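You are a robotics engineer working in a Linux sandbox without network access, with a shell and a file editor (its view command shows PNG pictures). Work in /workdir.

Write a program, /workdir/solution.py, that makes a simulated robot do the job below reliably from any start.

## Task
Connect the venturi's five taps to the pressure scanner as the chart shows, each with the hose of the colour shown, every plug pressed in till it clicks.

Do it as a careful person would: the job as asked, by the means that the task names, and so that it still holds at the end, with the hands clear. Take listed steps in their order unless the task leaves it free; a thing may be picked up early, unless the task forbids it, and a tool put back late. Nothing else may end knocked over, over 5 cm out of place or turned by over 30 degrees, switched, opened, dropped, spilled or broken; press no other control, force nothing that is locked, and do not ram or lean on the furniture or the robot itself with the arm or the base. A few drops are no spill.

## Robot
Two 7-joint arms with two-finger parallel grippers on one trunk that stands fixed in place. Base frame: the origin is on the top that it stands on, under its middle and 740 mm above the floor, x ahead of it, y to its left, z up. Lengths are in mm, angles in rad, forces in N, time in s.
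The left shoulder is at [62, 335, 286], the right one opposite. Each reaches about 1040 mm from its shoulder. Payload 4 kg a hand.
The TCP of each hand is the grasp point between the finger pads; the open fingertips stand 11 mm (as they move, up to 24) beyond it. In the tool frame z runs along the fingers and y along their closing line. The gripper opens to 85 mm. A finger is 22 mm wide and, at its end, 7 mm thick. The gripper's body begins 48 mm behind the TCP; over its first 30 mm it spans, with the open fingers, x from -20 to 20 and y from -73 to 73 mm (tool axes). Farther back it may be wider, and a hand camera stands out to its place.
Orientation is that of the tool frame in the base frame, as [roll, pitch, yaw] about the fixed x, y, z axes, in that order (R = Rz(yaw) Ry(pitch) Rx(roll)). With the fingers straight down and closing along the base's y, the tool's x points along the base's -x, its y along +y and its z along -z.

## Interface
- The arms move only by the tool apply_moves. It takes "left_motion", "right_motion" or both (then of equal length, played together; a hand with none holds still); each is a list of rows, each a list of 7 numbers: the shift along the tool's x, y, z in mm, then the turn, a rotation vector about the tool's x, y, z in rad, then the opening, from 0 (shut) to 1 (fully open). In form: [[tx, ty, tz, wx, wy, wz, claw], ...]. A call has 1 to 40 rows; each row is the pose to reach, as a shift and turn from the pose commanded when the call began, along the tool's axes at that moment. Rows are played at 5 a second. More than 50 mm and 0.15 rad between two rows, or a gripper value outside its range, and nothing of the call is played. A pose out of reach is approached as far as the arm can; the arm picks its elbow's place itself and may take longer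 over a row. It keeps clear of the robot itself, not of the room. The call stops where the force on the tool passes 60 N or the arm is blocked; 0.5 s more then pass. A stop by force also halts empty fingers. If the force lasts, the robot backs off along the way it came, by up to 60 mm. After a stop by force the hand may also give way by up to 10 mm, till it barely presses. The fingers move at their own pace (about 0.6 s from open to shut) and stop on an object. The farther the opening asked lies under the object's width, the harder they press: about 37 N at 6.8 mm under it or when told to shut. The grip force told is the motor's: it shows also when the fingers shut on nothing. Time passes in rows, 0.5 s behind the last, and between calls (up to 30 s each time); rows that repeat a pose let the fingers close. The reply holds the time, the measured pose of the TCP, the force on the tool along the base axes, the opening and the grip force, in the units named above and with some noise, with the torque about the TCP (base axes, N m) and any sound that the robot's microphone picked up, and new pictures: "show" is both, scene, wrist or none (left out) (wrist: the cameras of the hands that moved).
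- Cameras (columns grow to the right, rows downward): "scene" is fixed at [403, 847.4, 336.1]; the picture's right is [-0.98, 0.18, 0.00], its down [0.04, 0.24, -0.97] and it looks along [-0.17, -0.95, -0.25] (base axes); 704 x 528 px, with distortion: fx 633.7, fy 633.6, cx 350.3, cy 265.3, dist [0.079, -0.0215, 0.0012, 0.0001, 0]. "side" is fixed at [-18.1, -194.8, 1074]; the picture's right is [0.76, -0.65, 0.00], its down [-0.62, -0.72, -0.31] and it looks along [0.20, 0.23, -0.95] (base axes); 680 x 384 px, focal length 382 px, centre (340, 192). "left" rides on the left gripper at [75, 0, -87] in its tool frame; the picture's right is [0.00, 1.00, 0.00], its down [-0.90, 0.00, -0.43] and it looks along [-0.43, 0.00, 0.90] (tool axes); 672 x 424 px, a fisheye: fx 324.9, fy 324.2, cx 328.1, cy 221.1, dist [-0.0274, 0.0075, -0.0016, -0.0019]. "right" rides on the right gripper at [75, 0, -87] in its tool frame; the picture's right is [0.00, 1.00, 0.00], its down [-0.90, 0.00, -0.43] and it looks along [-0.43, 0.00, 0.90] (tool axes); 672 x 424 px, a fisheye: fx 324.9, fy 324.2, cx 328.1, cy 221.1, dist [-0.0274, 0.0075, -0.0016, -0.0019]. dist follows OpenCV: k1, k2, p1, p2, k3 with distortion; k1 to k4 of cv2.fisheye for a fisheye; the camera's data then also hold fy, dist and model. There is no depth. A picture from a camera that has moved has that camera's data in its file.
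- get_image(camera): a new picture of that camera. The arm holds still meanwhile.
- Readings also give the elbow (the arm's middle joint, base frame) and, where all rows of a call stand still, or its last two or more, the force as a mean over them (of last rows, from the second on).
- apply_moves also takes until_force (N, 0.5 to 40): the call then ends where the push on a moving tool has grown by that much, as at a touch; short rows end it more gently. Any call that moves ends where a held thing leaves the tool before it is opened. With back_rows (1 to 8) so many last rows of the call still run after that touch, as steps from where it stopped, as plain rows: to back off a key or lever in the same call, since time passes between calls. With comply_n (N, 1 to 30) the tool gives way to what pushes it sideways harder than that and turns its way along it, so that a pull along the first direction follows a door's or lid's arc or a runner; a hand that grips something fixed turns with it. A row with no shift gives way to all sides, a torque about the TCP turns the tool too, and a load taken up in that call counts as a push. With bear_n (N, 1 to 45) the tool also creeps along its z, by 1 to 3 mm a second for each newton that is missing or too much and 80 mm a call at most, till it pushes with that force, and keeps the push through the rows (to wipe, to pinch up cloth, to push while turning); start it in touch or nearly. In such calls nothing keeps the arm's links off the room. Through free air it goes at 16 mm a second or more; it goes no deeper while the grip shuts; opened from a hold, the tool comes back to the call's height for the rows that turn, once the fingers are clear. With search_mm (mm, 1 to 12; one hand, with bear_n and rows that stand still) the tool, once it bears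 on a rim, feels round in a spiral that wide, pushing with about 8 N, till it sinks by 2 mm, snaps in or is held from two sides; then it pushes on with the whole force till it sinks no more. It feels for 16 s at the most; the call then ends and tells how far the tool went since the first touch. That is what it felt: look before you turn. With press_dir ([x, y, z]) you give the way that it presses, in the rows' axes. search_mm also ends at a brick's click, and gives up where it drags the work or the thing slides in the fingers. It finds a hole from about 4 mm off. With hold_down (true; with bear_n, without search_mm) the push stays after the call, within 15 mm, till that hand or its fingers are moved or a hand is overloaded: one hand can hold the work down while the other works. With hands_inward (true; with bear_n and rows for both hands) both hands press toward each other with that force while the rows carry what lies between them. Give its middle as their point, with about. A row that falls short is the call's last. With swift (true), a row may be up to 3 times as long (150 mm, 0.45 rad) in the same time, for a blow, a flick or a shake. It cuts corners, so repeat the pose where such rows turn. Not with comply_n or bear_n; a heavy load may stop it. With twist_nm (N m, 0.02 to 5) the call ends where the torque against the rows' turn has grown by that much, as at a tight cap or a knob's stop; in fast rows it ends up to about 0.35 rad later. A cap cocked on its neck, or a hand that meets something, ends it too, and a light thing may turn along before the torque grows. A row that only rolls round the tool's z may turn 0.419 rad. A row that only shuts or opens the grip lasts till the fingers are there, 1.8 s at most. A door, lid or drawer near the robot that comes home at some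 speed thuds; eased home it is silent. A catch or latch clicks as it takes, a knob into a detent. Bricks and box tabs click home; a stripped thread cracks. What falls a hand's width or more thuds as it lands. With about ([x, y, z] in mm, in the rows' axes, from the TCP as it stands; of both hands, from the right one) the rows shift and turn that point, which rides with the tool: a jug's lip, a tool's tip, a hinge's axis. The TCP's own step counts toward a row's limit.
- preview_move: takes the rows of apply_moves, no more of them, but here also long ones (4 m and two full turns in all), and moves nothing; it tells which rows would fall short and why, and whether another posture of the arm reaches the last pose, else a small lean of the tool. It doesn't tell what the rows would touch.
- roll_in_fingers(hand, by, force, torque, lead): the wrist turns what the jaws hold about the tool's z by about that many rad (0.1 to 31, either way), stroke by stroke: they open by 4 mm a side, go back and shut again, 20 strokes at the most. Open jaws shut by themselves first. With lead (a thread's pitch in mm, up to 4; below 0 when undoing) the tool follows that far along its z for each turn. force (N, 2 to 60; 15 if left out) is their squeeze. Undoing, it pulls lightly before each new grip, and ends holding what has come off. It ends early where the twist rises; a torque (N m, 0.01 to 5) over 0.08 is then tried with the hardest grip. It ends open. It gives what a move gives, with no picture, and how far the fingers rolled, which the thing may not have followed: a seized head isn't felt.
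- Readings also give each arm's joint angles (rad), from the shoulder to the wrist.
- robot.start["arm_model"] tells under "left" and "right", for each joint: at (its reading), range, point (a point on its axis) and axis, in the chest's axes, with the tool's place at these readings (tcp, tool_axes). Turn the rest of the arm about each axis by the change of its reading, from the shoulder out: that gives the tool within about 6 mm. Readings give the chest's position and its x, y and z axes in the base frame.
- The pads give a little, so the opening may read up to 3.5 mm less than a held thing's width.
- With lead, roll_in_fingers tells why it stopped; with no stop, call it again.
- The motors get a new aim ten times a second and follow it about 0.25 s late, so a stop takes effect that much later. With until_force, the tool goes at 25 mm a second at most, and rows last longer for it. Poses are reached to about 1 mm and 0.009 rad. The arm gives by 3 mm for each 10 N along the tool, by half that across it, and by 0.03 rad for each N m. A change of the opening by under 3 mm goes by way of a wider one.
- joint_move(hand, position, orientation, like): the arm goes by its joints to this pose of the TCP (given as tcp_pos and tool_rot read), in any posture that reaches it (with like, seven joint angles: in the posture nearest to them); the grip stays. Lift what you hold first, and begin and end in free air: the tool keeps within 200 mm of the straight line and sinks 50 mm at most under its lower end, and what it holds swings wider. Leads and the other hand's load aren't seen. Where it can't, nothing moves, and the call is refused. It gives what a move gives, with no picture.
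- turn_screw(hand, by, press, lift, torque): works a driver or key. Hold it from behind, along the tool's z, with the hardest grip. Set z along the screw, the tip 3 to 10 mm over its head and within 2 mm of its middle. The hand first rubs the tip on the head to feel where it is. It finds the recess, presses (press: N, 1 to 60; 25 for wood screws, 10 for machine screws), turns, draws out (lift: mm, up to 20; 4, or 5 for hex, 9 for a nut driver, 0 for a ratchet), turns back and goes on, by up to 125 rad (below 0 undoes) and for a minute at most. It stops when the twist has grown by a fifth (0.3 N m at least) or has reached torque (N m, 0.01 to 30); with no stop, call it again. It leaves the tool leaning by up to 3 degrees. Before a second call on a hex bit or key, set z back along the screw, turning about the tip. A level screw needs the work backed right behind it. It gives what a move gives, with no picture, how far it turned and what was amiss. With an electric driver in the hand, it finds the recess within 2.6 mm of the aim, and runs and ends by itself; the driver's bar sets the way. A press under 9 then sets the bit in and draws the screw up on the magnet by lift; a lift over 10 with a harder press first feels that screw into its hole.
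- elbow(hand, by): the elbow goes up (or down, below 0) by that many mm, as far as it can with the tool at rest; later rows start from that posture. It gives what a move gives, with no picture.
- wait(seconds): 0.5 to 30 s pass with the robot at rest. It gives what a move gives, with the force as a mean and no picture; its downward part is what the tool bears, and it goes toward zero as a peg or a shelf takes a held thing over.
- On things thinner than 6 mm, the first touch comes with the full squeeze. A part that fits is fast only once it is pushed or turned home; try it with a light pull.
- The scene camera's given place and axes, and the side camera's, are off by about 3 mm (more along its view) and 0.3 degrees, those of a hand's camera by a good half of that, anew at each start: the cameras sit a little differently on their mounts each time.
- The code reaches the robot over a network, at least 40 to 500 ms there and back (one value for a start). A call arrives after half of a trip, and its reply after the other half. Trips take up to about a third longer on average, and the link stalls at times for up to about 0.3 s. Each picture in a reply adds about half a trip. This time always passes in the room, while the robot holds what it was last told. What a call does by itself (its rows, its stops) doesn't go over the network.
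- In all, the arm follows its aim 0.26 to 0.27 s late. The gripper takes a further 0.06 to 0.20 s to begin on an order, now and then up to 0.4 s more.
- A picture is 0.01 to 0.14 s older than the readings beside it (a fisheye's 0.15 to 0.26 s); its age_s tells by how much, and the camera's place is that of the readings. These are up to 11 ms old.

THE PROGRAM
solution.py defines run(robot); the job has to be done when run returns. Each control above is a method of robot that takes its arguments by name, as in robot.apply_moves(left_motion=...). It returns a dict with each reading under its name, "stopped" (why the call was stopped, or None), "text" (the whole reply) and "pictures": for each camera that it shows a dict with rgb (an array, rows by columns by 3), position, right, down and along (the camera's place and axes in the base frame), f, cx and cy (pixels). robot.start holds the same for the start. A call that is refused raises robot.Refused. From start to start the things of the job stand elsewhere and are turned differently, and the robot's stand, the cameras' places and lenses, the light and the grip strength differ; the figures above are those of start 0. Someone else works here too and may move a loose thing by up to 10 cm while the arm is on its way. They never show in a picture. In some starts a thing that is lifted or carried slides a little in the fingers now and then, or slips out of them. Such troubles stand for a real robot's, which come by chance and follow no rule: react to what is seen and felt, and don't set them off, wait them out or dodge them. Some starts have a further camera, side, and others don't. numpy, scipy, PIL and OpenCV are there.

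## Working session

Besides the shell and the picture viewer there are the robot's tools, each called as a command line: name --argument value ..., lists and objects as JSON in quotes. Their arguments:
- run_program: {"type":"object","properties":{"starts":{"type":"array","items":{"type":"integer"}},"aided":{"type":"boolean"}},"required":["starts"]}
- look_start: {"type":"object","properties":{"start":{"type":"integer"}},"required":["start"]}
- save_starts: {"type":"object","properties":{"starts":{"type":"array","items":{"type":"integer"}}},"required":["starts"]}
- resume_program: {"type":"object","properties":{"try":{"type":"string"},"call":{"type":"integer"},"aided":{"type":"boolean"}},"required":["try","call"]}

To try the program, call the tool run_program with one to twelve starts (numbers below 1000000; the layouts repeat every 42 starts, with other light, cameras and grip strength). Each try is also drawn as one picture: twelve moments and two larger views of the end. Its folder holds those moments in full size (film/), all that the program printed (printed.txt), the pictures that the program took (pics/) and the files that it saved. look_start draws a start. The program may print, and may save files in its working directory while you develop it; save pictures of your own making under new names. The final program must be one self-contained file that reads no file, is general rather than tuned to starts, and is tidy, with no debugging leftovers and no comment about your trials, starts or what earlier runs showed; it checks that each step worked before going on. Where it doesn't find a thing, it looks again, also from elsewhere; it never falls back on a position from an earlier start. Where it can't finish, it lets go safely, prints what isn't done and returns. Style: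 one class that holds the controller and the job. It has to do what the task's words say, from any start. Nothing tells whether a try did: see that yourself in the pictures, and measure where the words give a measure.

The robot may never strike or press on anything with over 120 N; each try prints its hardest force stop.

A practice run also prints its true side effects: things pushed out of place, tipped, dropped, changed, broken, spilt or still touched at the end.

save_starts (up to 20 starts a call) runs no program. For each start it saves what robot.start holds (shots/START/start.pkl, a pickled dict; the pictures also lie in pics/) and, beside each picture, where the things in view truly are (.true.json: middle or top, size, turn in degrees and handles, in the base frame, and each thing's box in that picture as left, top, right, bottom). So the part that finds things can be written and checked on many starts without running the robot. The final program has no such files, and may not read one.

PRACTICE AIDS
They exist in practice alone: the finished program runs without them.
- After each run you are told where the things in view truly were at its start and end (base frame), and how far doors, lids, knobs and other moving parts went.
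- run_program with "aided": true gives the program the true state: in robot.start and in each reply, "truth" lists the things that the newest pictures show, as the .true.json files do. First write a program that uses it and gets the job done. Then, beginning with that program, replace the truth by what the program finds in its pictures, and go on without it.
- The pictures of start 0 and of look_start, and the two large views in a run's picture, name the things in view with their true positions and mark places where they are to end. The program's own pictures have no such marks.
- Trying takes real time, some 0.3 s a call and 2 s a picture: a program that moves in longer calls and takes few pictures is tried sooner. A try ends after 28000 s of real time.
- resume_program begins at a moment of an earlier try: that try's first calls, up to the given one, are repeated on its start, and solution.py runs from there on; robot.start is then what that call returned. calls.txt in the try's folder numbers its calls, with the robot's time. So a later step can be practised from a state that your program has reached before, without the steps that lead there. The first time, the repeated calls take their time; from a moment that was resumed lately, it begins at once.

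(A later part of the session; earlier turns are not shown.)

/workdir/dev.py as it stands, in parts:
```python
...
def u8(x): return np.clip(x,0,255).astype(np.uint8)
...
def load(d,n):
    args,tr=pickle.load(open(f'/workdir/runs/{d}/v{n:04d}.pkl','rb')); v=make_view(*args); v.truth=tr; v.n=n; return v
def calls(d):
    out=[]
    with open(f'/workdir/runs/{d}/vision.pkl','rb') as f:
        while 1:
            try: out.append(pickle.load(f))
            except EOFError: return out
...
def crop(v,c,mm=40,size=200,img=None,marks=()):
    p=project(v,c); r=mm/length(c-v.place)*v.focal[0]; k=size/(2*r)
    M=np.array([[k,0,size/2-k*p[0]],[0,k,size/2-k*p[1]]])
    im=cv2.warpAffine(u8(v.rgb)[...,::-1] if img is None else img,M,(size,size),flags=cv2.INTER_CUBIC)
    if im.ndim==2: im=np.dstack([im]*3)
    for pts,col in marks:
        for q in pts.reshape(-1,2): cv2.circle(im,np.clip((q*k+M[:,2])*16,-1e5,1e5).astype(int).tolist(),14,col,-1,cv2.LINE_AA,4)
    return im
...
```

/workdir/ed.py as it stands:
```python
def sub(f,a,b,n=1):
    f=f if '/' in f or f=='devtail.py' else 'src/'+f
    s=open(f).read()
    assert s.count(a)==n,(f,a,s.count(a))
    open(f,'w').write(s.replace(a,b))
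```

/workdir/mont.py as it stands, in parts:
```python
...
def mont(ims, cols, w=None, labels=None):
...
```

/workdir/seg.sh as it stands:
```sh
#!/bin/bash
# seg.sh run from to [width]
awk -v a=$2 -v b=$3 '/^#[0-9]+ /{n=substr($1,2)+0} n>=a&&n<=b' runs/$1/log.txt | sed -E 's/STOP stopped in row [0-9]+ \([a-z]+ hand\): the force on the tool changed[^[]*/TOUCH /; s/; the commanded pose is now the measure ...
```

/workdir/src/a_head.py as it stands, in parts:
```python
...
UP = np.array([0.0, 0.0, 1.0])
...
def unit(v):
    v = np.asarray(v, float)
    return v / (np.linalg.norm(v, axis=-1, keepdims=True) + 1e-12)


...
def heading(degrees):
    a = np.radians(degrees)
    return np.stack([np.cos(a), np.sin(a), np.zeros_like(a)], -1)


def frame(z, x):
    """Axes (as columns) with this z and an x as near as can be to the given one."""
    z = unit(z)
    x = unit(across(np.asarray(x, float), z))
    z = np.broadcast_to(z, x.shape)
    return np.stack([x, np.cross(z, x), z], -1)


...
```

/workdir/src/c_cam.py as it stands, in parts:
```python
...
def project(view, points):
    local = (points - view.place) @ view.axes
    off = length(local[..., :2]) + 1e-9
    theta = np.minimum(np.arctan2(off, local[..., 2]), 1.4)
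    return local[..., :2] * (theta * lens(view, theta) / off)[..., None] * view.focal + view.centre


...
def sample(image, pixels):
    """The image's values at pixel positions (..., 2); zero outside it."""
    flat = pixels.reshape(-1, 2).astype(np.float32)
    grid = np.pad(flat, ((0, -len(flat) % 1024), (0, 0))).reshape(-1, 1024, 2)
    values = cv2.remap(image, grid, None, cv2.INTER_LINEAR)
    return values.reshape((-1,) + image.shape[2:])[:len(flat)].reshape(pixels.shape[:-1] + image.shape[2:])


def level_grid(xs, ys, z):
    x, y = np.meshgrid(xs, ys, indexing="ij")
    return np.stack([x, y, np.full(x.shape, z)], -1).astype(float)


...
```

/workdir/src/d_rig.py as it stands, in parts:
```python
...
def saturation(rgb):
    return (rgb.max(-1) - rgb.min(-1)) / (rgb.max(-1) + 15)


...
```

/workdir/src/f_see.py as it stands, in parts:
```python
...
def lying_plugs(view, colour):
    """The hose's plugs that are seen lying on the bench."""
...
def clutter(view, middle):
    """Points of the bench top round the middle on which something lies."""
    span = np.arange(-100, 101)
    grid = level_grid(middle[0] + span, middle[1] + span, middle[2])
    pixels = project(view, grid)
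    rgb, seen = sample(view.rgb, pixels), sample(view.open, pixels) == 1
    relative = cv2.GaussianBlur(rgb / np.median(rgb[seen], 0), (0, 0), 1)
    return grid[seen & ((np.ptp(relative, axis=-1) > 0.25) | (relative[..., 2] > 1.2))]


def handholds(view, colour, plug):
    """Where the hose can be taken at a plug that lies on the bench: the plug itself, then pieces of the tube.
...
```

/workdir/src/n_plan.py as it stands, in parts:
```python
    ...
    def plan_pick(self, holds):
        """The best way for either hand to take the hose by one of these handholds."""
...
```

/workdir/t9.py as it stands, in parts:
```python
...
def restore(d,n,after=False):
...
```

```bash
cd /workdir && ./seg.sh 017_start17 138 156 200; cat dev.py mont.py show.py | head -70; grep -h REFUSED runs/017_start*/log.txt | cut -c1-200
```

```text
#138 289s apply r [ 241.5 -114.1 196.7] F[ 0. -1. -1.] w85.2 
#139 291s apply r [ 241.3 -114. 196.6] F[-0. 0. -0.] w16.3 
 = held_plug {centre=[ 8.53 -0.2 17.48] axis=[0.61 0.01 0.79] score=0.66} 
>> plug_in [white]
 = plan_carry {left:247.50 right:307.50} 
#141 296s apply l [199.2 86.9 198.8] F[-0. 0. -0.] w16.0 r [326.7 205.6 199.5] F[-0. 0. 0.] w16.3 
#142 298s apply l [200.7 85. 113.4] F[ 1. 0. -0.] w16.0 r [325.6 208.2 109.4] F[ 0. -1. 0.] w16.3 
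>> press_in [white left]
 = held_plug {centre=[ 1.54 0.1 22.05] axis=[0.68 0.01 0.74] score=0.53} 
#144 300s apply l [200.7 87.6 97.5] F[ 1. 1. -1.] w16.0 
#145 302s apply l [200.8 87.4 92.5] F[ 1. -0. 2.] w16.0 {'until_force': 6} TOUCH 
 = height_of 11.76 
#146 306s apply l [199.9 86. 84.7] F[-0. 0. 0.] w16.0 {'bear_n': 16} STOP stopped in row 10 (left hand): it sank and bears again, or is held from two sides ['the left tool went since the first touch: 
 = height_of 4.39 
#147 309s apply l [199.9 85.9 83.6] F[ 0. -1. -3.] w16.0 {'until_force': 15} TOUCH 
#148 313s apply l [199.2 84.9 77.8] F[-2. 0. 19.] w16.0 {'until_force': 26} ['heard: snap']
 = press_in True 
>> press_in [white right]
 = held_plug {centre=[ 8.11 -0.25 17.99] axis=[0.6 0.01 0.8 ] score=0.62} 
#150 315s apply r [326.1 209.1 95.9] F[0. 0. 0.] w16.3 
#151 317s apply r [325.3 208.8 92.8] F[-1. 0. 1.] w16.3 {'until_force': 6} TOUCH 
 = height_of 11.77 
#152 323s apply r [328.5 205.2 80.9] F[-0. 1. 1.] w16.3 {'bear_n': 16} STOP stopped in row 10 (right hand): it sank and bears again, or is held from two sides ['the right tool went since the first tou
 = press_in True 
>> leave_plug [white left]
#153 325s apply l [199.1 84.7 77.4] F[ 1. -1. -0.] w29.5 
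#154 330s apply l [182. 41.7 137.7] F[-0. -0. 0.] w29.5 {'until_force': 5} 
>> leave_plug [white right]
#155 331s apply r [328.5 205.2 80.8] F[-0. 0. 0.] w29.8 
#156 336s apply r [356.2 169.1 141. ] F[ 1. -0. 0.] w29.8 {'until_force': 5} 
>> withdraw []
import glob,pickle,json,sys,time
for f in sorted(glob.glob('/workdir/src/[a-l]_*.py')): exec(compile(open(f).read(),f,'exec'))
from mont import *
np.set_printoptions(precision=2,suppress=True,linewidth=170)
def views(d): return [make_view(v['pic'],v['hand'],np.zeros(6),np.ones(3),v['tools'],v['body']) for v in pickle.load(open(d+'/views.pkl','rb'))]
def u8(x): return np.clip(x,0,255).astype(np.uint8)
def truth(i):
    T={}
    for f in glob.glob(f'/workdir/shots/{i}/pics/000_*.true.json'):
        for t in json.load(open(f))['things']: T[(t['name'],tuple(t['centre']))]=t
    return list(T.values())
def load(d,n):
    args,tr=pickle.load(open(f'/workdir/runs/{d}/v{n:04d}.pkl','rb')); v=make_view(*args); v.truth=tr; v.n=n; return v
def calls(d):
    out=[]
    with open(f'/workdir/runs/{d}/vision.pkl','rb') as f:
        while 1:
            try: out.append(pickle.load(f))
            except EOFError: return out
def nums(a): return [x[1] for x in (a if isinstance(a,list) else [a])]
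def crop(v,c,mm=40,size=200,img=None,marks=()):
    p=project(v,c); r=mm/length(c-v.place)*v.focal[0]; k=size/(2*r)
    M=np.array([[k,0,size/2-k*p[0]],[0,k,size/2-k*p[1]]])
    im=cv2.warpAffine(u8(v.rgb)[...,::-1] if img is None else img,M,(size,size),flags=cv2.INTER_CUBIC)
    if im.ndim==2: im=np.dstack([im]*3)
    for pts,col in marks:
        for q in pts.reshape(-1,2): cv2.circle(im,np.clip((q*k+M[:,2])*16,-1e5,1e5).astype(int).tolist(),14,col,-1,cv2.LINE_AA,4)
    return im
def tplugs(v,colour): return [t for t in v.truth if t['name']==colour+' hose plug']
def true_grip(views,col,hand,near=None):
    p,R=views[0].tools[hand][:2]
    ts=[t for v in views for t in tplugs(v,col) if length(p-t['centre'])<50]
    if not ts: return None
    t=ts[0]; c=(t['centre']-p)@R; s=np.arange(-180,180,.5); loc=np.c_[np.sin(np.radians(s)),0*s,np.cos(np.radians(s))]; ax=loc@R.T
    hose=[h for v in views for h in v.truth if h['name']==col+' pressure hose']
    k=np.array(hose[0]['corners'],float); k=k[np.abs(length(k-t['centre'])-26).argmin()]
    e=np.abs(angle(ax,-UP)-t['tilt'])+0.1*angle(ax,t['centre']-k)
    i=e.argmin(); return Record(centre=c-6*loc[i],axis=loc[i],slant=s[i],tilt=t['tilt'],raw=c)
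import numpy as np, cv2
def mont(ims, cols, w=None, labels=None):
    ims=[i for i in ims]
    if w is None: w=max(i.shape[1] for i in ims)
    ims=[cv2.resize(i,(w,int(i.shape[0]*w/i.shape[1])),interpolation=cv2.INTER_AREA if w<i.shape[1] else cv2.INTER_CUBIC) for i in ims]
    h=max(i.shape[0] for i in ims)
    rows=(len(ims)+cols-1)//cols
    M=np.zeros((rows*h,cols*w,3),np.uint8)
    for k,i in enumerate(ims):
        if i.ndim==2: i=np.dstack([i]*3)
        i=i.copy()
        if labels: cv2.putText(i,str(labels[k]),(3,16),0,0.55,(255,0,255),2)
        M[k//cols*h:k//cols*h+i.shape[0],k%cols*w:k%cols*w+w]=i
    return M
def save(p,rgb): cv2.imwrite(p,rgb[...,::-1] if rgb.ndim==3 else rgb)
import sys,glob,cv2
from mont import *
# usage: show.py rundir cols width name1 name2 ...
d,cols,w=sys.argv[1],int(sys.argv[2]),int(sys.argv[3])
fs=[]
for n in sys.argv[4:]: fs+=sorted(glob.glob(f'{d}/{n}*.png'))+sorted(glob.glob(f'{d}/{n}*.jpg'))
cv2.imwrite('tmp/a.png',mont([cv2.imread(f) for f in fs],cols,w,[f.split('/')[-1][:-4] for f in fs]))
REFUSED joint_move it found no way there; nothing moved [0.541, 0.405, -0.726, 1.703, -1.253, -0.264, 0.55] [0.457, 0.46, -0.769, 1.513, -0.675, 0.457, -0.421] [-0.368, 0.021, 0.237, 1.604, -0.007, 1.
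REFUSED joint_move it found no way there; nothing moved [0.52, 0.401, -0.73, 1.703, -1.264, -0.272, 0.414] [0.432, 0.463, -0.796, 1.511, -0.703, 0.354, -0.485] [-0.464, 0.023, 0.138, 1.602, -0.003, 1.
REFUSED joint_move it found no way there; nothing moved [0.52, 0.401, -0.73, 1.703, -1.264, -0.272, 0.414] [0.458, 0.445, -0.771, 1.559, -0.838, 0.25, -0.268] [-0.464, 0.023, 0.138, 1.602, -0.003, 1.5
REFUSED joint_move it found no way there; nothing moved [0.52, 0.401, -0.73, 1.703, -1.264, -0.272, 0.414] [0.438, 0.46, -0.784, 1.511, -0.696, 0.359, -0.495] [-0.464, 0.023, 0.138, 1.602, -0.003, 1.5
REFUSED joint_move it found no way there; nothing moved [-0.002, 0.12, -0.476, 1.866, -1.342, 0.349, -0.993] [-0.165, 0.135, -1.07, 1.798, -2.107, -0.626, -0.893] [-0.325, 0.019, 0.279, 1.606, -0.003,
REFUSED joint_move it found no way there; nothing moved [-0.002, 0.12, -0.476, 1.866, -1.342, 0.349, -0.993] [-0.185, 0.222, -0.878, 1.805, -1.675, -0.25, -0.916] [-0.325, 0.019, 0.279, 1.606, -0.003,
REFUSED joint_move it found no way there; nothing moved [-0.002, 0.12, -0.476, 1.866, -1.342, 0.349, -0.993] [-0.122, 0.303, -1.094, 1.72, -2.0, -0.642, -0.909] [-0.325, 0.019, 0.279, 1.606, -0.003, 1
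REFUSED joint_move it found no way there; nothing moved [1.045, 0.401, -0.29, 1.676, -1.634, -0.55, 0.311] [0.773, 0.491, -0.453, 1.492, -1.065, 0.25, -0.475] [-0.648, 0.026, -0.051, 1.599, 0.0, 1.513
REFUSED joint_move it found no way there; nothing moved [1.045, 0.401, -0.29, 1.676, -1.634, -0.55, 0.311] [0.878, 0.463, -0.409, 1.496, -1.117, 0.25, -0.222] [-0.648, 0.026, -0.051, 1.599, 0.0, 1.513
REFUSED joint_move it found no way there; nothing moved [1.045, 0.401, -0.29, 1.676, -1.634, -0.55, 0.311] [0.711, 0.525, -0.529, 1.315, -0.599, 0.563, -0.755] [-0.648, 0.026, -0.051, 1.599, 0.0, 1.51
```

```bash
cd /workdir && cat > vw.py <<'EOF'
from dev import *
# vw.py run cols width n1 n2 ...
d,cols,w=sys.argv[1],int(sys.argv[2]),int(sys.argv[3]); ns=list(map(int,sys.argv[4:]))
cv2.imwrite('tmp/a.png',mont([u8(load(d,n).rgb)[...,::-1] for n in ns],cols,w,ns))
EOF
ls runs/017_start24/v01[0-2]*; python3 vw.py 017_start24 2 640 112 114 118 120
```

```text
runs/017_start24/v0103.pkl
runs/017_start24/v0108.pkl
runs/017_start24/v0112.pkl
runs/017_start24/v0114.pkl
runs/017_start24/v0118.pkl
runs/017_start24/v0120.pkl
runs/017_start24/v0126.pkl
runs/017_start24/v0128.pkl
```

View /workdir/tmp/a.png

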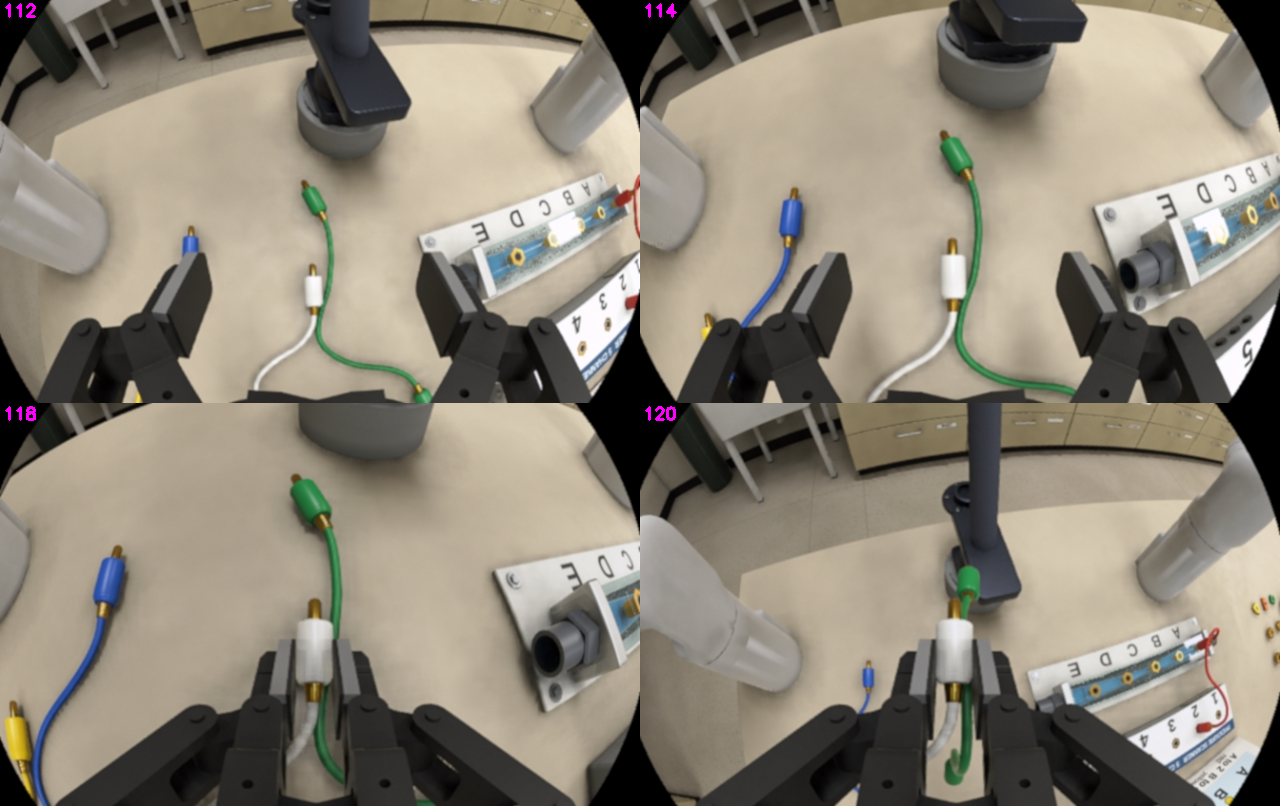

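```bash
cd /workdir && ./seg.sh 017_start24 102 109 420; cat > t10.py <<'EOF'
from t9 import *
import t9
j,m=restore('017_start24',107)
from dev import load
v=load('017_start24',108)
out=sys.stdout
for p in lying_plugs(v,'white'):
    for h in handholds(v,'white',p):
        sys.stdout=open('/dev/null','w'); pl=j.plan_pick([h]); sys.stdout=out
        print(h.index,h.centre,h.cost,h.opening,pl and (pl.hand,pl.costs.min()))
for n in (112,114):
  v=load('017_start24',n)
  for h in handholds(v,'white',Record(centre=np.array([173.42,-79.72,7.27]),axis=unit([-0.97,0.23,0]),score=.7)): print(n,h.index,h.centre,h.cost,h.opening)
EOF
python3 t10.py | cut -c1-300; python3 vw.py 017_start24 1 900 108
```

```text
#102 230s wait 
 = read_chart [[416. 205. 0.] 2.50 {red:[0 1] yellow:[1 3] green:[2 0] blue:[3 4] white:[4 2]}] 
>> pick [white]
#104 234s joint l [329.7 511.7 379.9] F[ 1. 0. -1.] w84.8 q[-0.64 0.03 -0.04 1.6 -0. 1.51 -1.5 ] 
#105 237s joint r [ 330.3 -328.4 374.5] F[-0. 1. -1.] w85.3 q[-0.3 -0.22 -0.16 1.84 -0.12 1.37 -0.67] 
#106 241s joint r [ 245.6 -192.2 335. ] F[0. 1. 0.] w85.3 q[-0.12 -0.46 -0.44 2.08 -0.24 1.23 0.15] 
#107 242s wait 
 = lying_plugs [{centre=[173.04 -79.89 7.94] axis=[-0.97 0.25 -0.01] score=0.61} {centre=[ 383.49 -129.22 7.94] axis=[ 0.98 -0.22 -0. ] score=0.59}] 
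 = plan_pick {hold={centre=[173.04 -79.89 7.94] axis=[-0.97 0.25 -0.01] index=0 cost=1.10 opening=40.00} hand=right grip={centre=[-0.63 0. 25.05] axis=[0.67 0. 0.74]} lean=[0. 0. 1.] costs=[5.58 1.39 1.36 2.85 2.1 6.24]} 
#109 246s joint r [ 252.4 -157.5 277.3] F[-0. -0. -1.] w85.3 q[-0.02 -0.08 -0.46 2.05 -0.25 1.2 0.9 ] 
  = lying_plugs [{hand=right n=108} white] -> [{centre=[173.04 -79.89   7.94] axis=[-0.97  0.25 -0.01] score=0.61} {centre=[ 383.49 -129.22    7.94] axis=[ 0.98 -0.22 -0.  ] score=0.59}] (0.5s)
0 [173.04 -79.89   7.94] 1.1042901277542114 40.0 ('right', np.float64(1.3643620916862491))
1 [ 213.06 -101.04    8.17] 4.604290127754211 30.0 ('left', np.float64(10.823833607085062))
2 [ 217.72 -109.87    8.17] 5.104290127754211 30.0 ('left', np.float64(11.32812813402278))
3 [ 221.79 -119.      8.17] 5.604290127754211 30.0 ('left', np.float64(11.828949978691893))
4 [ 226.11 -128.01    8.17] 6.104290127754211 30.0 ('left', np.float64(12.326869342597645))
5 [ 231.35 -136.5     8.17] 6.604290127754211 30.0 ('left', np.float64(12.822199578036129))
0 [ 383.49 -129.22    7.94] 1.4459736347198486 40.0 ('left', np.float64(1.754257792291685))
1 [ 337.22 -125.35    7.98] 4.945973634719849 30.0 ('left', np.float64(11.139585314534958))
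2 [ 327.51 -127.72    7.98] 5.445973634719849 30.0 ('left', np.float64(11.64160601103681))
3 [ 317.9  -130.5     7.98] 5.945973634719849 30.0 ('left', np.float64(12.143694371322947))
4 [ 308.41 -133.64    7.98] 6.445973634719849 30.0 ('left', np.float64(12.646070520010172))
5 [ 299.08 -137.23    7.98] 6.945973634719849 30.0 ('left', np.float64(13.14894641039654))
112 0 [173.42 -79.72   7.27] 14.976848594456744 25.0
112 1 [ 213.5  -100.87    7.27] 24.95648038706429 25.0
112 2 [ 218.28 -109.61    7.27] 4.133333333333334 30.0
112 3 [ 222.31 -118.76    7.27] 4.633333333333334 30.0
112 4 [ 226.62 -127.78    7.27] 5.133333333333334 30.0
112 5 [ 231.83 -136.28    7.27] 5.633333333333334 30.0
114 0 [173.42 -79.72   7.27] 14.976848594456744 25.0
114 1 [ 213.48 -100.89    7.27] 24.573828853090387 25.0
114 2 [ 218.18 -109.68    7.27] 4.133333333333334 30.0
114 3 [ 222.2  -118.83    7.27] 4.633333333333334 30.0
114 4 [ 226.63 -127.79    7.27] 5.133333333333334 30.0
114 5 [ 231.83 -136.32    7.27] 5.633333333333334 30.0
```

View /workdir/tmp/a.png

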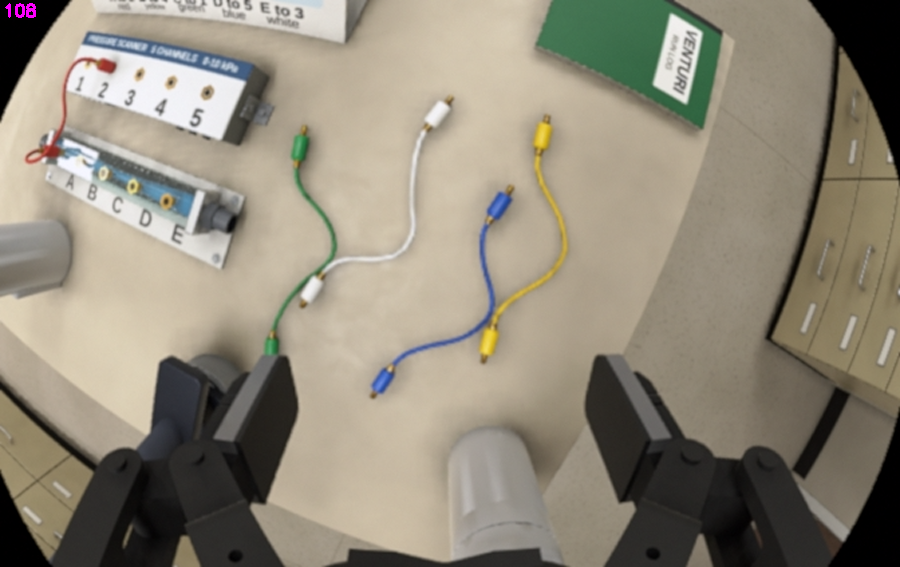

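```bash
cd /workdir && cat > tmp/q.py <<'EOF'
from dev import *
v=load('017_start24',108)
p=lying_plugs(v,'white')[0]
nb=clutter(v,p.centre-40*p.axis); local=(nb-p.centre)@frame(UP,p.axis)
for x in range(-30,25,4):
    s=np.abs(local[:,0]-x)<1; print(x, local[s,1].min(initial=0).round(1), local[s,1].max(initial=0).round(1))
cv2.imwrite('tmp/a.png',mont([crop(v,p.centre,70,400),crop(v,p.centre,70,400,img=u8(v.open*255)),crop(v,p.centre,70,400,marks=[(project(v,nb),(0,0,255))])],3))
EOF
PYTHONPATH=. python3 tmp/q.py; cat src/c_cam.py; grep -n "HUES" -A3 src/d_rig.py | head -20
```

```text
# ---------------------------------------------------------------- the hand cameras

CAMERA_PLACE = np.array([75.0, 0.0, -87.0])
CAMERA_AXES = frame([-0.43, 0.0, 0.903], [0.0, 1.0, 0.0])
AIM_AXES = frame([-0.26, 0.0, 0.966], [0.0, 1.0, 0.0])  # through the middle of what the fingers leave free


def lens(view, theta):
    t = theta ** 2
    return 1 + t * (view.dist[0] + t * (view.dist[1] + t * (view.dist[2] + t * view.dist[3])))


def project(view, points):
    local = (points - view.place) @ view.axes
    off = length(local[..., :2]) + 1e-9
    theta = np.minimum(np.arctan2(off, local[..., 2]), 1.4)
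    return local[..., :2] * (theta * lens(view, theta) / off)[..., None] * view.focal + view.centre


def rays(view, pixels):
    m = (np.asarray(pixels, float) - view.centre) / view.focal
    off = theta = length(m) + 1e-9
    for _ in range(6):
        theta = off / lens(view, theta)
    return np.concatenate([m * (np.sin(theta) / off)[..., None], np.cos(theta)[..., None]], -1) @ view.axes.T


def sample(image, pixels):
    """The image's values at pixel positions (..., 2); zero outside it."""
    flat = pixels.reshape(-1, 2).astype(np.float32)
    grid = np.pad(flat, ((0, -len(flat) % 1024), (0, 0))).reshape(-1, 1024, 2)
    values = cv2.remap(image, grid, None, cv2.INTER_LINEAR)
    return values.reshape((-1,) + image.shape[2:])[:len(flat)].reshape(pixels.shape[:-1] + image.shape[2:])


def level_grid(xs, ys, z):
    x, y = np.meshgrid(xs, ys, indexing="ij")
    return np.stack([x, y, np.full(x.shape, z)], -1).astype(float)


def camera_poses(eye, target, ups):
    """Tool poses that put the camera at eye, looking at target, with the picture's top toward each of ups."""
    along = unit(np.subtract(target, eye))
    axes = frame(along, np.cross(along, ups)) @ AIM_AXES.T
    return eye - axes @ CAMERA_PLACE, axes


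def remount(view, error):
    """The view with its camera shifted and turned on its mount (along its own axes) from the given pose."""
    place, axes = view.given
    return Record(**{**vars(view), "place": place + axes @ error[:3], "axes": axes @ turn(error[3:])})


def make_view(picture, hand, error, white, tools, other_arm):
    """A picture with its camera and a mask of the pixels that the robot doesn't hide."""
    place, axes, _ = tools[hand]
    given = place + axes @ CAMERA_PLACE, axes @ CAMERA_AXES
    view = remount(Record(hand=hand, rgb=(picture["rgb"] / white).astype(np.float32), given=given, tools=tools,
                          dist=picture["dist"], focal=np.array([picture["f"], picture["fy"]]),
                          centre=np.array([picture["cx"], picture["cy"]])), error)
    mask = np.zeros(view.rgb.shape[:2], np.uint8)
    for *centre, radius in np.vstack([hand_spheres(*tools[hand])[:32], other_arm]):
        distance = length(centre - view.place)
        if angle(centre - view.place, view.axes[:, 2]) < 75:
            size = view.focal[0] * np.arcsin(min(radius / distance, 1))
            cv2.circle(mask, project(view, np.array(centre)).astype(int).tolist(), int(size + 3), 1, -1)
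    rows, columns = np.indices(mask.shape)
    inside = np.hypot(columns - view.centre[0], rows - view.centre[1]) < 1.03 * view.focal[0]
    view.open = ((mask == 0) & inside).astype(np.float32)
    return view

6:HUES = {"red": (0.80, 0.17, 0.16), "yellow": (0.93, 0.76, 0.14), "green": (0.17, 0.56, 0.27),
7-        "blue": (0.16, 0.32, 0.72), "white": (1.0, 1.0, 1.0)}
8-
9-
--
105:    apart = angle(samples[:, None], np.array([HUES[c] for c in COLOURS]))
106-    names = linear_sum_assignment(apart)[1]
107-    if (names != apart.argmin(1)).any() or apart.min(1).max() > 16 or samples.max(1).min() < 0.3 * samples.max():
108-        return NoneTraceback (most recent call last):
  File "/workdir/tmp/q.py", line 1, in <module>
    from dev import *
  File "/workdir/dev.py", line 2, in <module>
    for f in sorted(glob.glob('/workdir/src/[a-l]_*.py')): exec(compile(open(f).read(),f,'exec'))
                                                           ~~~~^^^^^^^^^^^^^^^^^^^^^^^^^^^^^^^^^^
  File "/workdir/src/a_head.py", line 5, in <module>
    import cv2
ModuleNotFoundError: No module named 'cv2'
```

View /workdir/tmp/a.png

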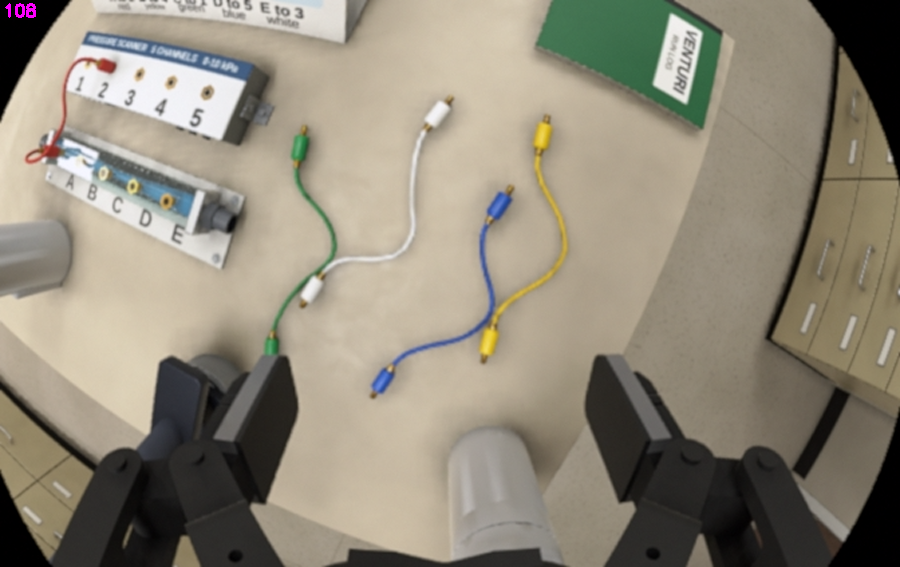

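```bash
cd /workdir && cp tmp/q.py q.py && python3 q.py
```

```text
-30 0.0 0.6
-26 0.0 0.0
-22 0.0 0.0
-18 0.0 0.0
-14 0.0 0.0
-10 -5.6 0.7
-6 -6.8 2.7
-2 -6.8 2.7
2 -7.0 114.3
6 -7.0 115.3
10 -6.9 116.3
14 -5.9 114.8
18 -0.3 0.0
22 -0.8 0.4
```

View /workdir/tmp/a.png

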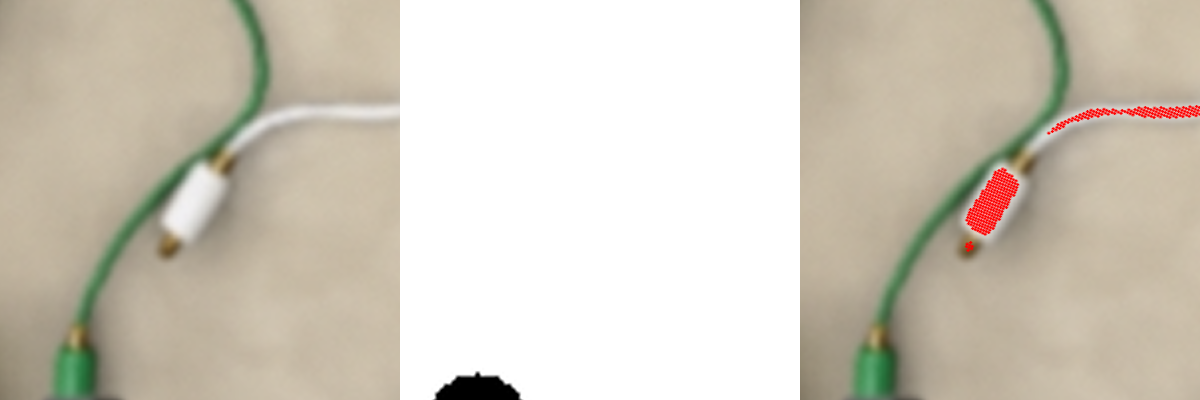

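```bash
cd /workdir && cat > e15.py <<'EOF'
from dev import *
import dev
rows=[]
TH=(None,0.12,0.15,0.18,0.22,0.26)
def cl(th):
    def clutter(view, middle):
        span = np.arange(-100, 101)
        grid = level_grid(middle[0] + span, middle[1] + span, middle[2])
        pixels = project(view, grid)
        rgb, seen = sample(view.rgb, pixels), sample(view.open, pixels) == 1
        relative = cv2.GaussianBlur(rgb / np.median(rgb[seen], 0), (0, 0), 1)
        return grid[seen & ((np.ptp(relative, axis=-1) > 0.25 if th is None else np.ptp(relative,axis=-1)>th*(relative.max(-1)+.1)) | (relative[..., 2] > 1.2))]
    return clutter
for d in sorted(glob.glob('runs/01[57]_start*')):
    d=d[5:]
    for name,a,r in calls(d):
        if name not in('lying_plugs','plug_near') or not r: continue
        v=load(d,a[0][1]); col=a[1]
        pts=[np.linspace(k[i],k[i+1],12) for t in v.truth if t['name'].endswith('pressure hose') and not t['name'].startswith(col) for k in [np.array(t['corners'],float)] for i in range(len(k)-1)]
        pts+=[t['centre']+5*heading(np.arange(0,360,30.)) for t in v.truth if t['name'].endswith('hose plug') and not t['name'].startswith(col)]
        pts=np.vstack(pts+[np.zeros((1,3))])
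        for p in (r if name=='lying_plugs' else [r]):
            def free(nb,lo):
                local=(nb-p.centre)@frame(UP,p.axis); b=np.abs(local[(local[:,0]>-24)&(local[:,0]<14),1]); return b[b>lo].min(initial=53.5)
            rows.append((d,v.n,col,name,free(pts,-1)-3.5,[min(50,free(cl(t)(v,p.centre-40*p.axis),12.5)) for t in TH]))
T=np.array([r[4] for r in rows]); M=np.array([r[5] for r in rows])
print(len(rows),(T<22).sum(),'missed',((T[:,None]<22)&(M>np.maximum(T[:,None],12)+6)).sum(0),'false',((T[:,None]>M+8)&(M<25)).sum(0))
for r,t,m in zip(rows,T,M):
    if (t<22 and m[3]>max(t,12)+6) or (t>m[3]+8 and m[3]<25): print(r[:4],round(t),m.round())
EOF
python3 e15.py; grep -n "def saturation" -A3 src/d_rig.py
```

```text
509 39 missed [16 13 14 14 14 15] false [32 37 37 35 34 34]
('015_start0', 35, 'red', 'lying_plugs') -1 [33. 30. 31. 32. 32. 33.]
('015_start0', 38, 'red', 'lying_plugs') -2 [36. 31. 31. 32. 33. 33.]
('015_start0', 42, 'red', 'plug_near') -1 [30. 28. 28. 28. 29. 29.]
('015_start0', 44, 'red', 'plug_near') -1 [29. 27. 27. 27. 28. 28.]
('015_start0', 304, 'yellow', 'lying_plugs') 50 [50. 13. 13. 13. 50. 50.]
('015_start0', 417, 'yellow', 'lying_plugs') 25 [13. 13. 13. 13. 13. 13.]
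('015_start10', 40, 'red', 'lying_plugs') 26 [13. 13. 13. 13. 13. 13.]
('015_start11', 40, 'yellow', 'plug_near') 50 [23. 23. 23. 23. 23. 23.]
('015_start11', 156, 'white', 'lying_plugs') 50 [13. 13. 13. 13. 13. 13.]
('015_start12', 99, 'white', 'lying_plugs') 22 [20. 13. 13. 13. 13. 13.]
('015_start12', 164, 'yellow', 'lying_plugs') 38 [13. 13. 13. 13. 13. 13.]
('015_start13', 36, 'red', 'lying_plugs') 27 [13. 13. 13. 13. 13. 13.]
('015_start13', 161, 'yellow', 'plug_near') 50 [16. 16. 16. 16. 16. 16.]
('015_start14', 96, 'red', 'lying_plugs') 25 [16. 14. 15. 15. 15. 16.]
('015_start14', 224, 'green', 'plug_near') 50 [24. 24. 24. 24. 24. 24.]
('015_start15', 202, 'white', 'lying_plugs') 50 [19. 18. 18. 18. 18. 19.]
('015_start2', 38, 'red', 'plug_near') 50 [24. 24. 24. 24. 24. 24.]
('015_start2', 40, 'red', 'plug_near') 50 [21. 21. 21. 21. 21. 21.]
('015_start2', 218, 'yellow', 'lying_plugs') 50 [18. 17. 17. 17. 18. 18.]
('015_start2', 279, 'green', 'lying_plugs') 50 [13. 13. 13. 13. 13. 13.]
('015_start3', 40, 'red', 'plug_near') 32 [24. 24. 24. 24. 24. 24.]
('015_start3', 42, 'red', 'plug_near') 31 [19. 19. 19. 19. 19. 19.]
('015_start3', 186, 'yellow', 'lying_plugs') 50 [13. 13. 13. 13. 13. 13.]
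('015_start4', 225, 'green', 'plug_near') 50 [21. 21. 21. 21. 21. 21.]
('015_start5', 95, 'red', 'lying_plugs') 5 [36. 34. 34. 35. 35. 36.]
('015_start6', 36, 'red', 'lying_plugs') 50 [21. 21. 21. 21. 21. 21.]
('015_start6', 100, 'white', 'lying_plugs') 38 [13. 13. 13. 13. 13. 13.]
('017_start0', 36, 'red', 'lying_plugs') -1 [34. 31. 31. 32. 33. 33.]
('017_start0', 40, 'red', 'plug_near') -2 [29. 28. 28. 28. 29. 29.]
('017_start0', 42, 'red', 'plug_near') -1 [29. 27. 28. 28. 28. 28.]
('017_start15', 99, 'white', 'lying_plugs') 50 [19. 16. 16. 17. 17. 17.]
('017_start16', 160, 'yellow', 'lying_plugs') 40 [13. 13. 13. 13. 13. 13.]
('017_start17', 37, 'red', 'lying_plugs') 8 [46. 43. 43. 44. 44. 46.]
('017_start17', 170, 'yellow', 'lying_plugs') -2 [27. 24. 25. 26. 26. 27.]
('017_start17', 175, 'yellow', 'plug_near') -2 [28. 27. 27. 27. 28. 28.]
('017_start17', 177, 'yellow', 'plug_near') -2 [27. 26. 26. 26. 27. 27.]
('017_start18', 38, 'red', 'lying_plugs') 47 [16. 16. 16. 16. 16. 16.]
('017_start18', 158, 'yellow', 'lying_plugs') 50 [17. 15. 16. 16. 17. 17.]
('017_start19', 100, 'red', 'lying_plugs') 1 [28. 24. 25. 25. 25. 28.]
('017_start19', 165, 'yellow', 'plug_near') 50 [17. 17. 17. 17. 17. 17.]
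('017_start21', 160, 'yellow', 'lying_plugs') 50 [13. 13. 13. 13. 13. 13.]
('017_start21', 167, 'yellow', 'plug_near') 50 [22. 22. 22. 22. 22. 22.]
('017_start23', 240, 'yellow', 'plug_near') 50 [19. 19. 19. 19. 19. 19.]
('017_start23', 242, 'yellow', 'plug_near') 50 [14. 14. 14. 14. 14. 14.]
('017_start24', 108, 'white', 'lying_plugs') 37 [50. 13. 13. 13. 13. 13.]
('017_start24', 112, 'white', 'plug_near') 37 [13. 13. 13. 13. 13. 13.]
('017_start24', 114, 'white', 'plug_near') 37 [13. 13. 13. 13. 13. 13.]
('017_start24', 164, 'yellow', 'lying_plugs') 50 [13. 13. 13. 13. 13. 13.]
('017_start25', 37, 'red', 'lying_plugs') 1 [26. 16. 18. 22. 24. 24.]
10:def saturation(rgb):
11-    return (rgb.max(-1) - rgb.min(-1)) / (rgb.max(-1) + 15)
12-
13-
```

```bash
cd /workdir && python3 - <<'EOF'
from ed import sub
sub('f_see.py','''    return grid[seen & ((np.ptp(relative, axis=-1) > 0.25) | (relative[..., 2] > 1.2))]
''','''    return grid[seen & ((saturation(150 * relative) > 0.18) | (relative[..., 2] > 1.2))]
''')
EOF
cat > q.py <<'EOF'
from dev import *
L=[('015_start0', 35),('015_start0', 304),('015_start10', 40),('015_start11', 156),('015_start12', 164),('015_start2', 279),('015_start3', 186),('015_start5', 95),('015_start6', 100),('017_start16', 160),('017_start17', 37),('017_start17', 170),('017_start19', 100),('017_start21', 160),('017_start25', 37),('017_start23', 242),('015_start13', 161),('017_start19', 165)]
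ims=[];lab=[]
for d,n in L:
    v=load(d,n)
    for name,a,r in calls(d):
        if name in('lying_plugs','plug_near') and a[0][1]==n:
            for p in (r if name=='lying_plugs' else [r]):
                ims.append(crop(v,p.centre,50,160)); lab.append(f'{d[9:]}:{n} {handholds(v,a[1],p)[0].cost:.1f}')
cv2.imwrite('tmp/a.png',mont(ims,8,None,lab))
EOF
python3 q.py
```

```text
(no output)
```

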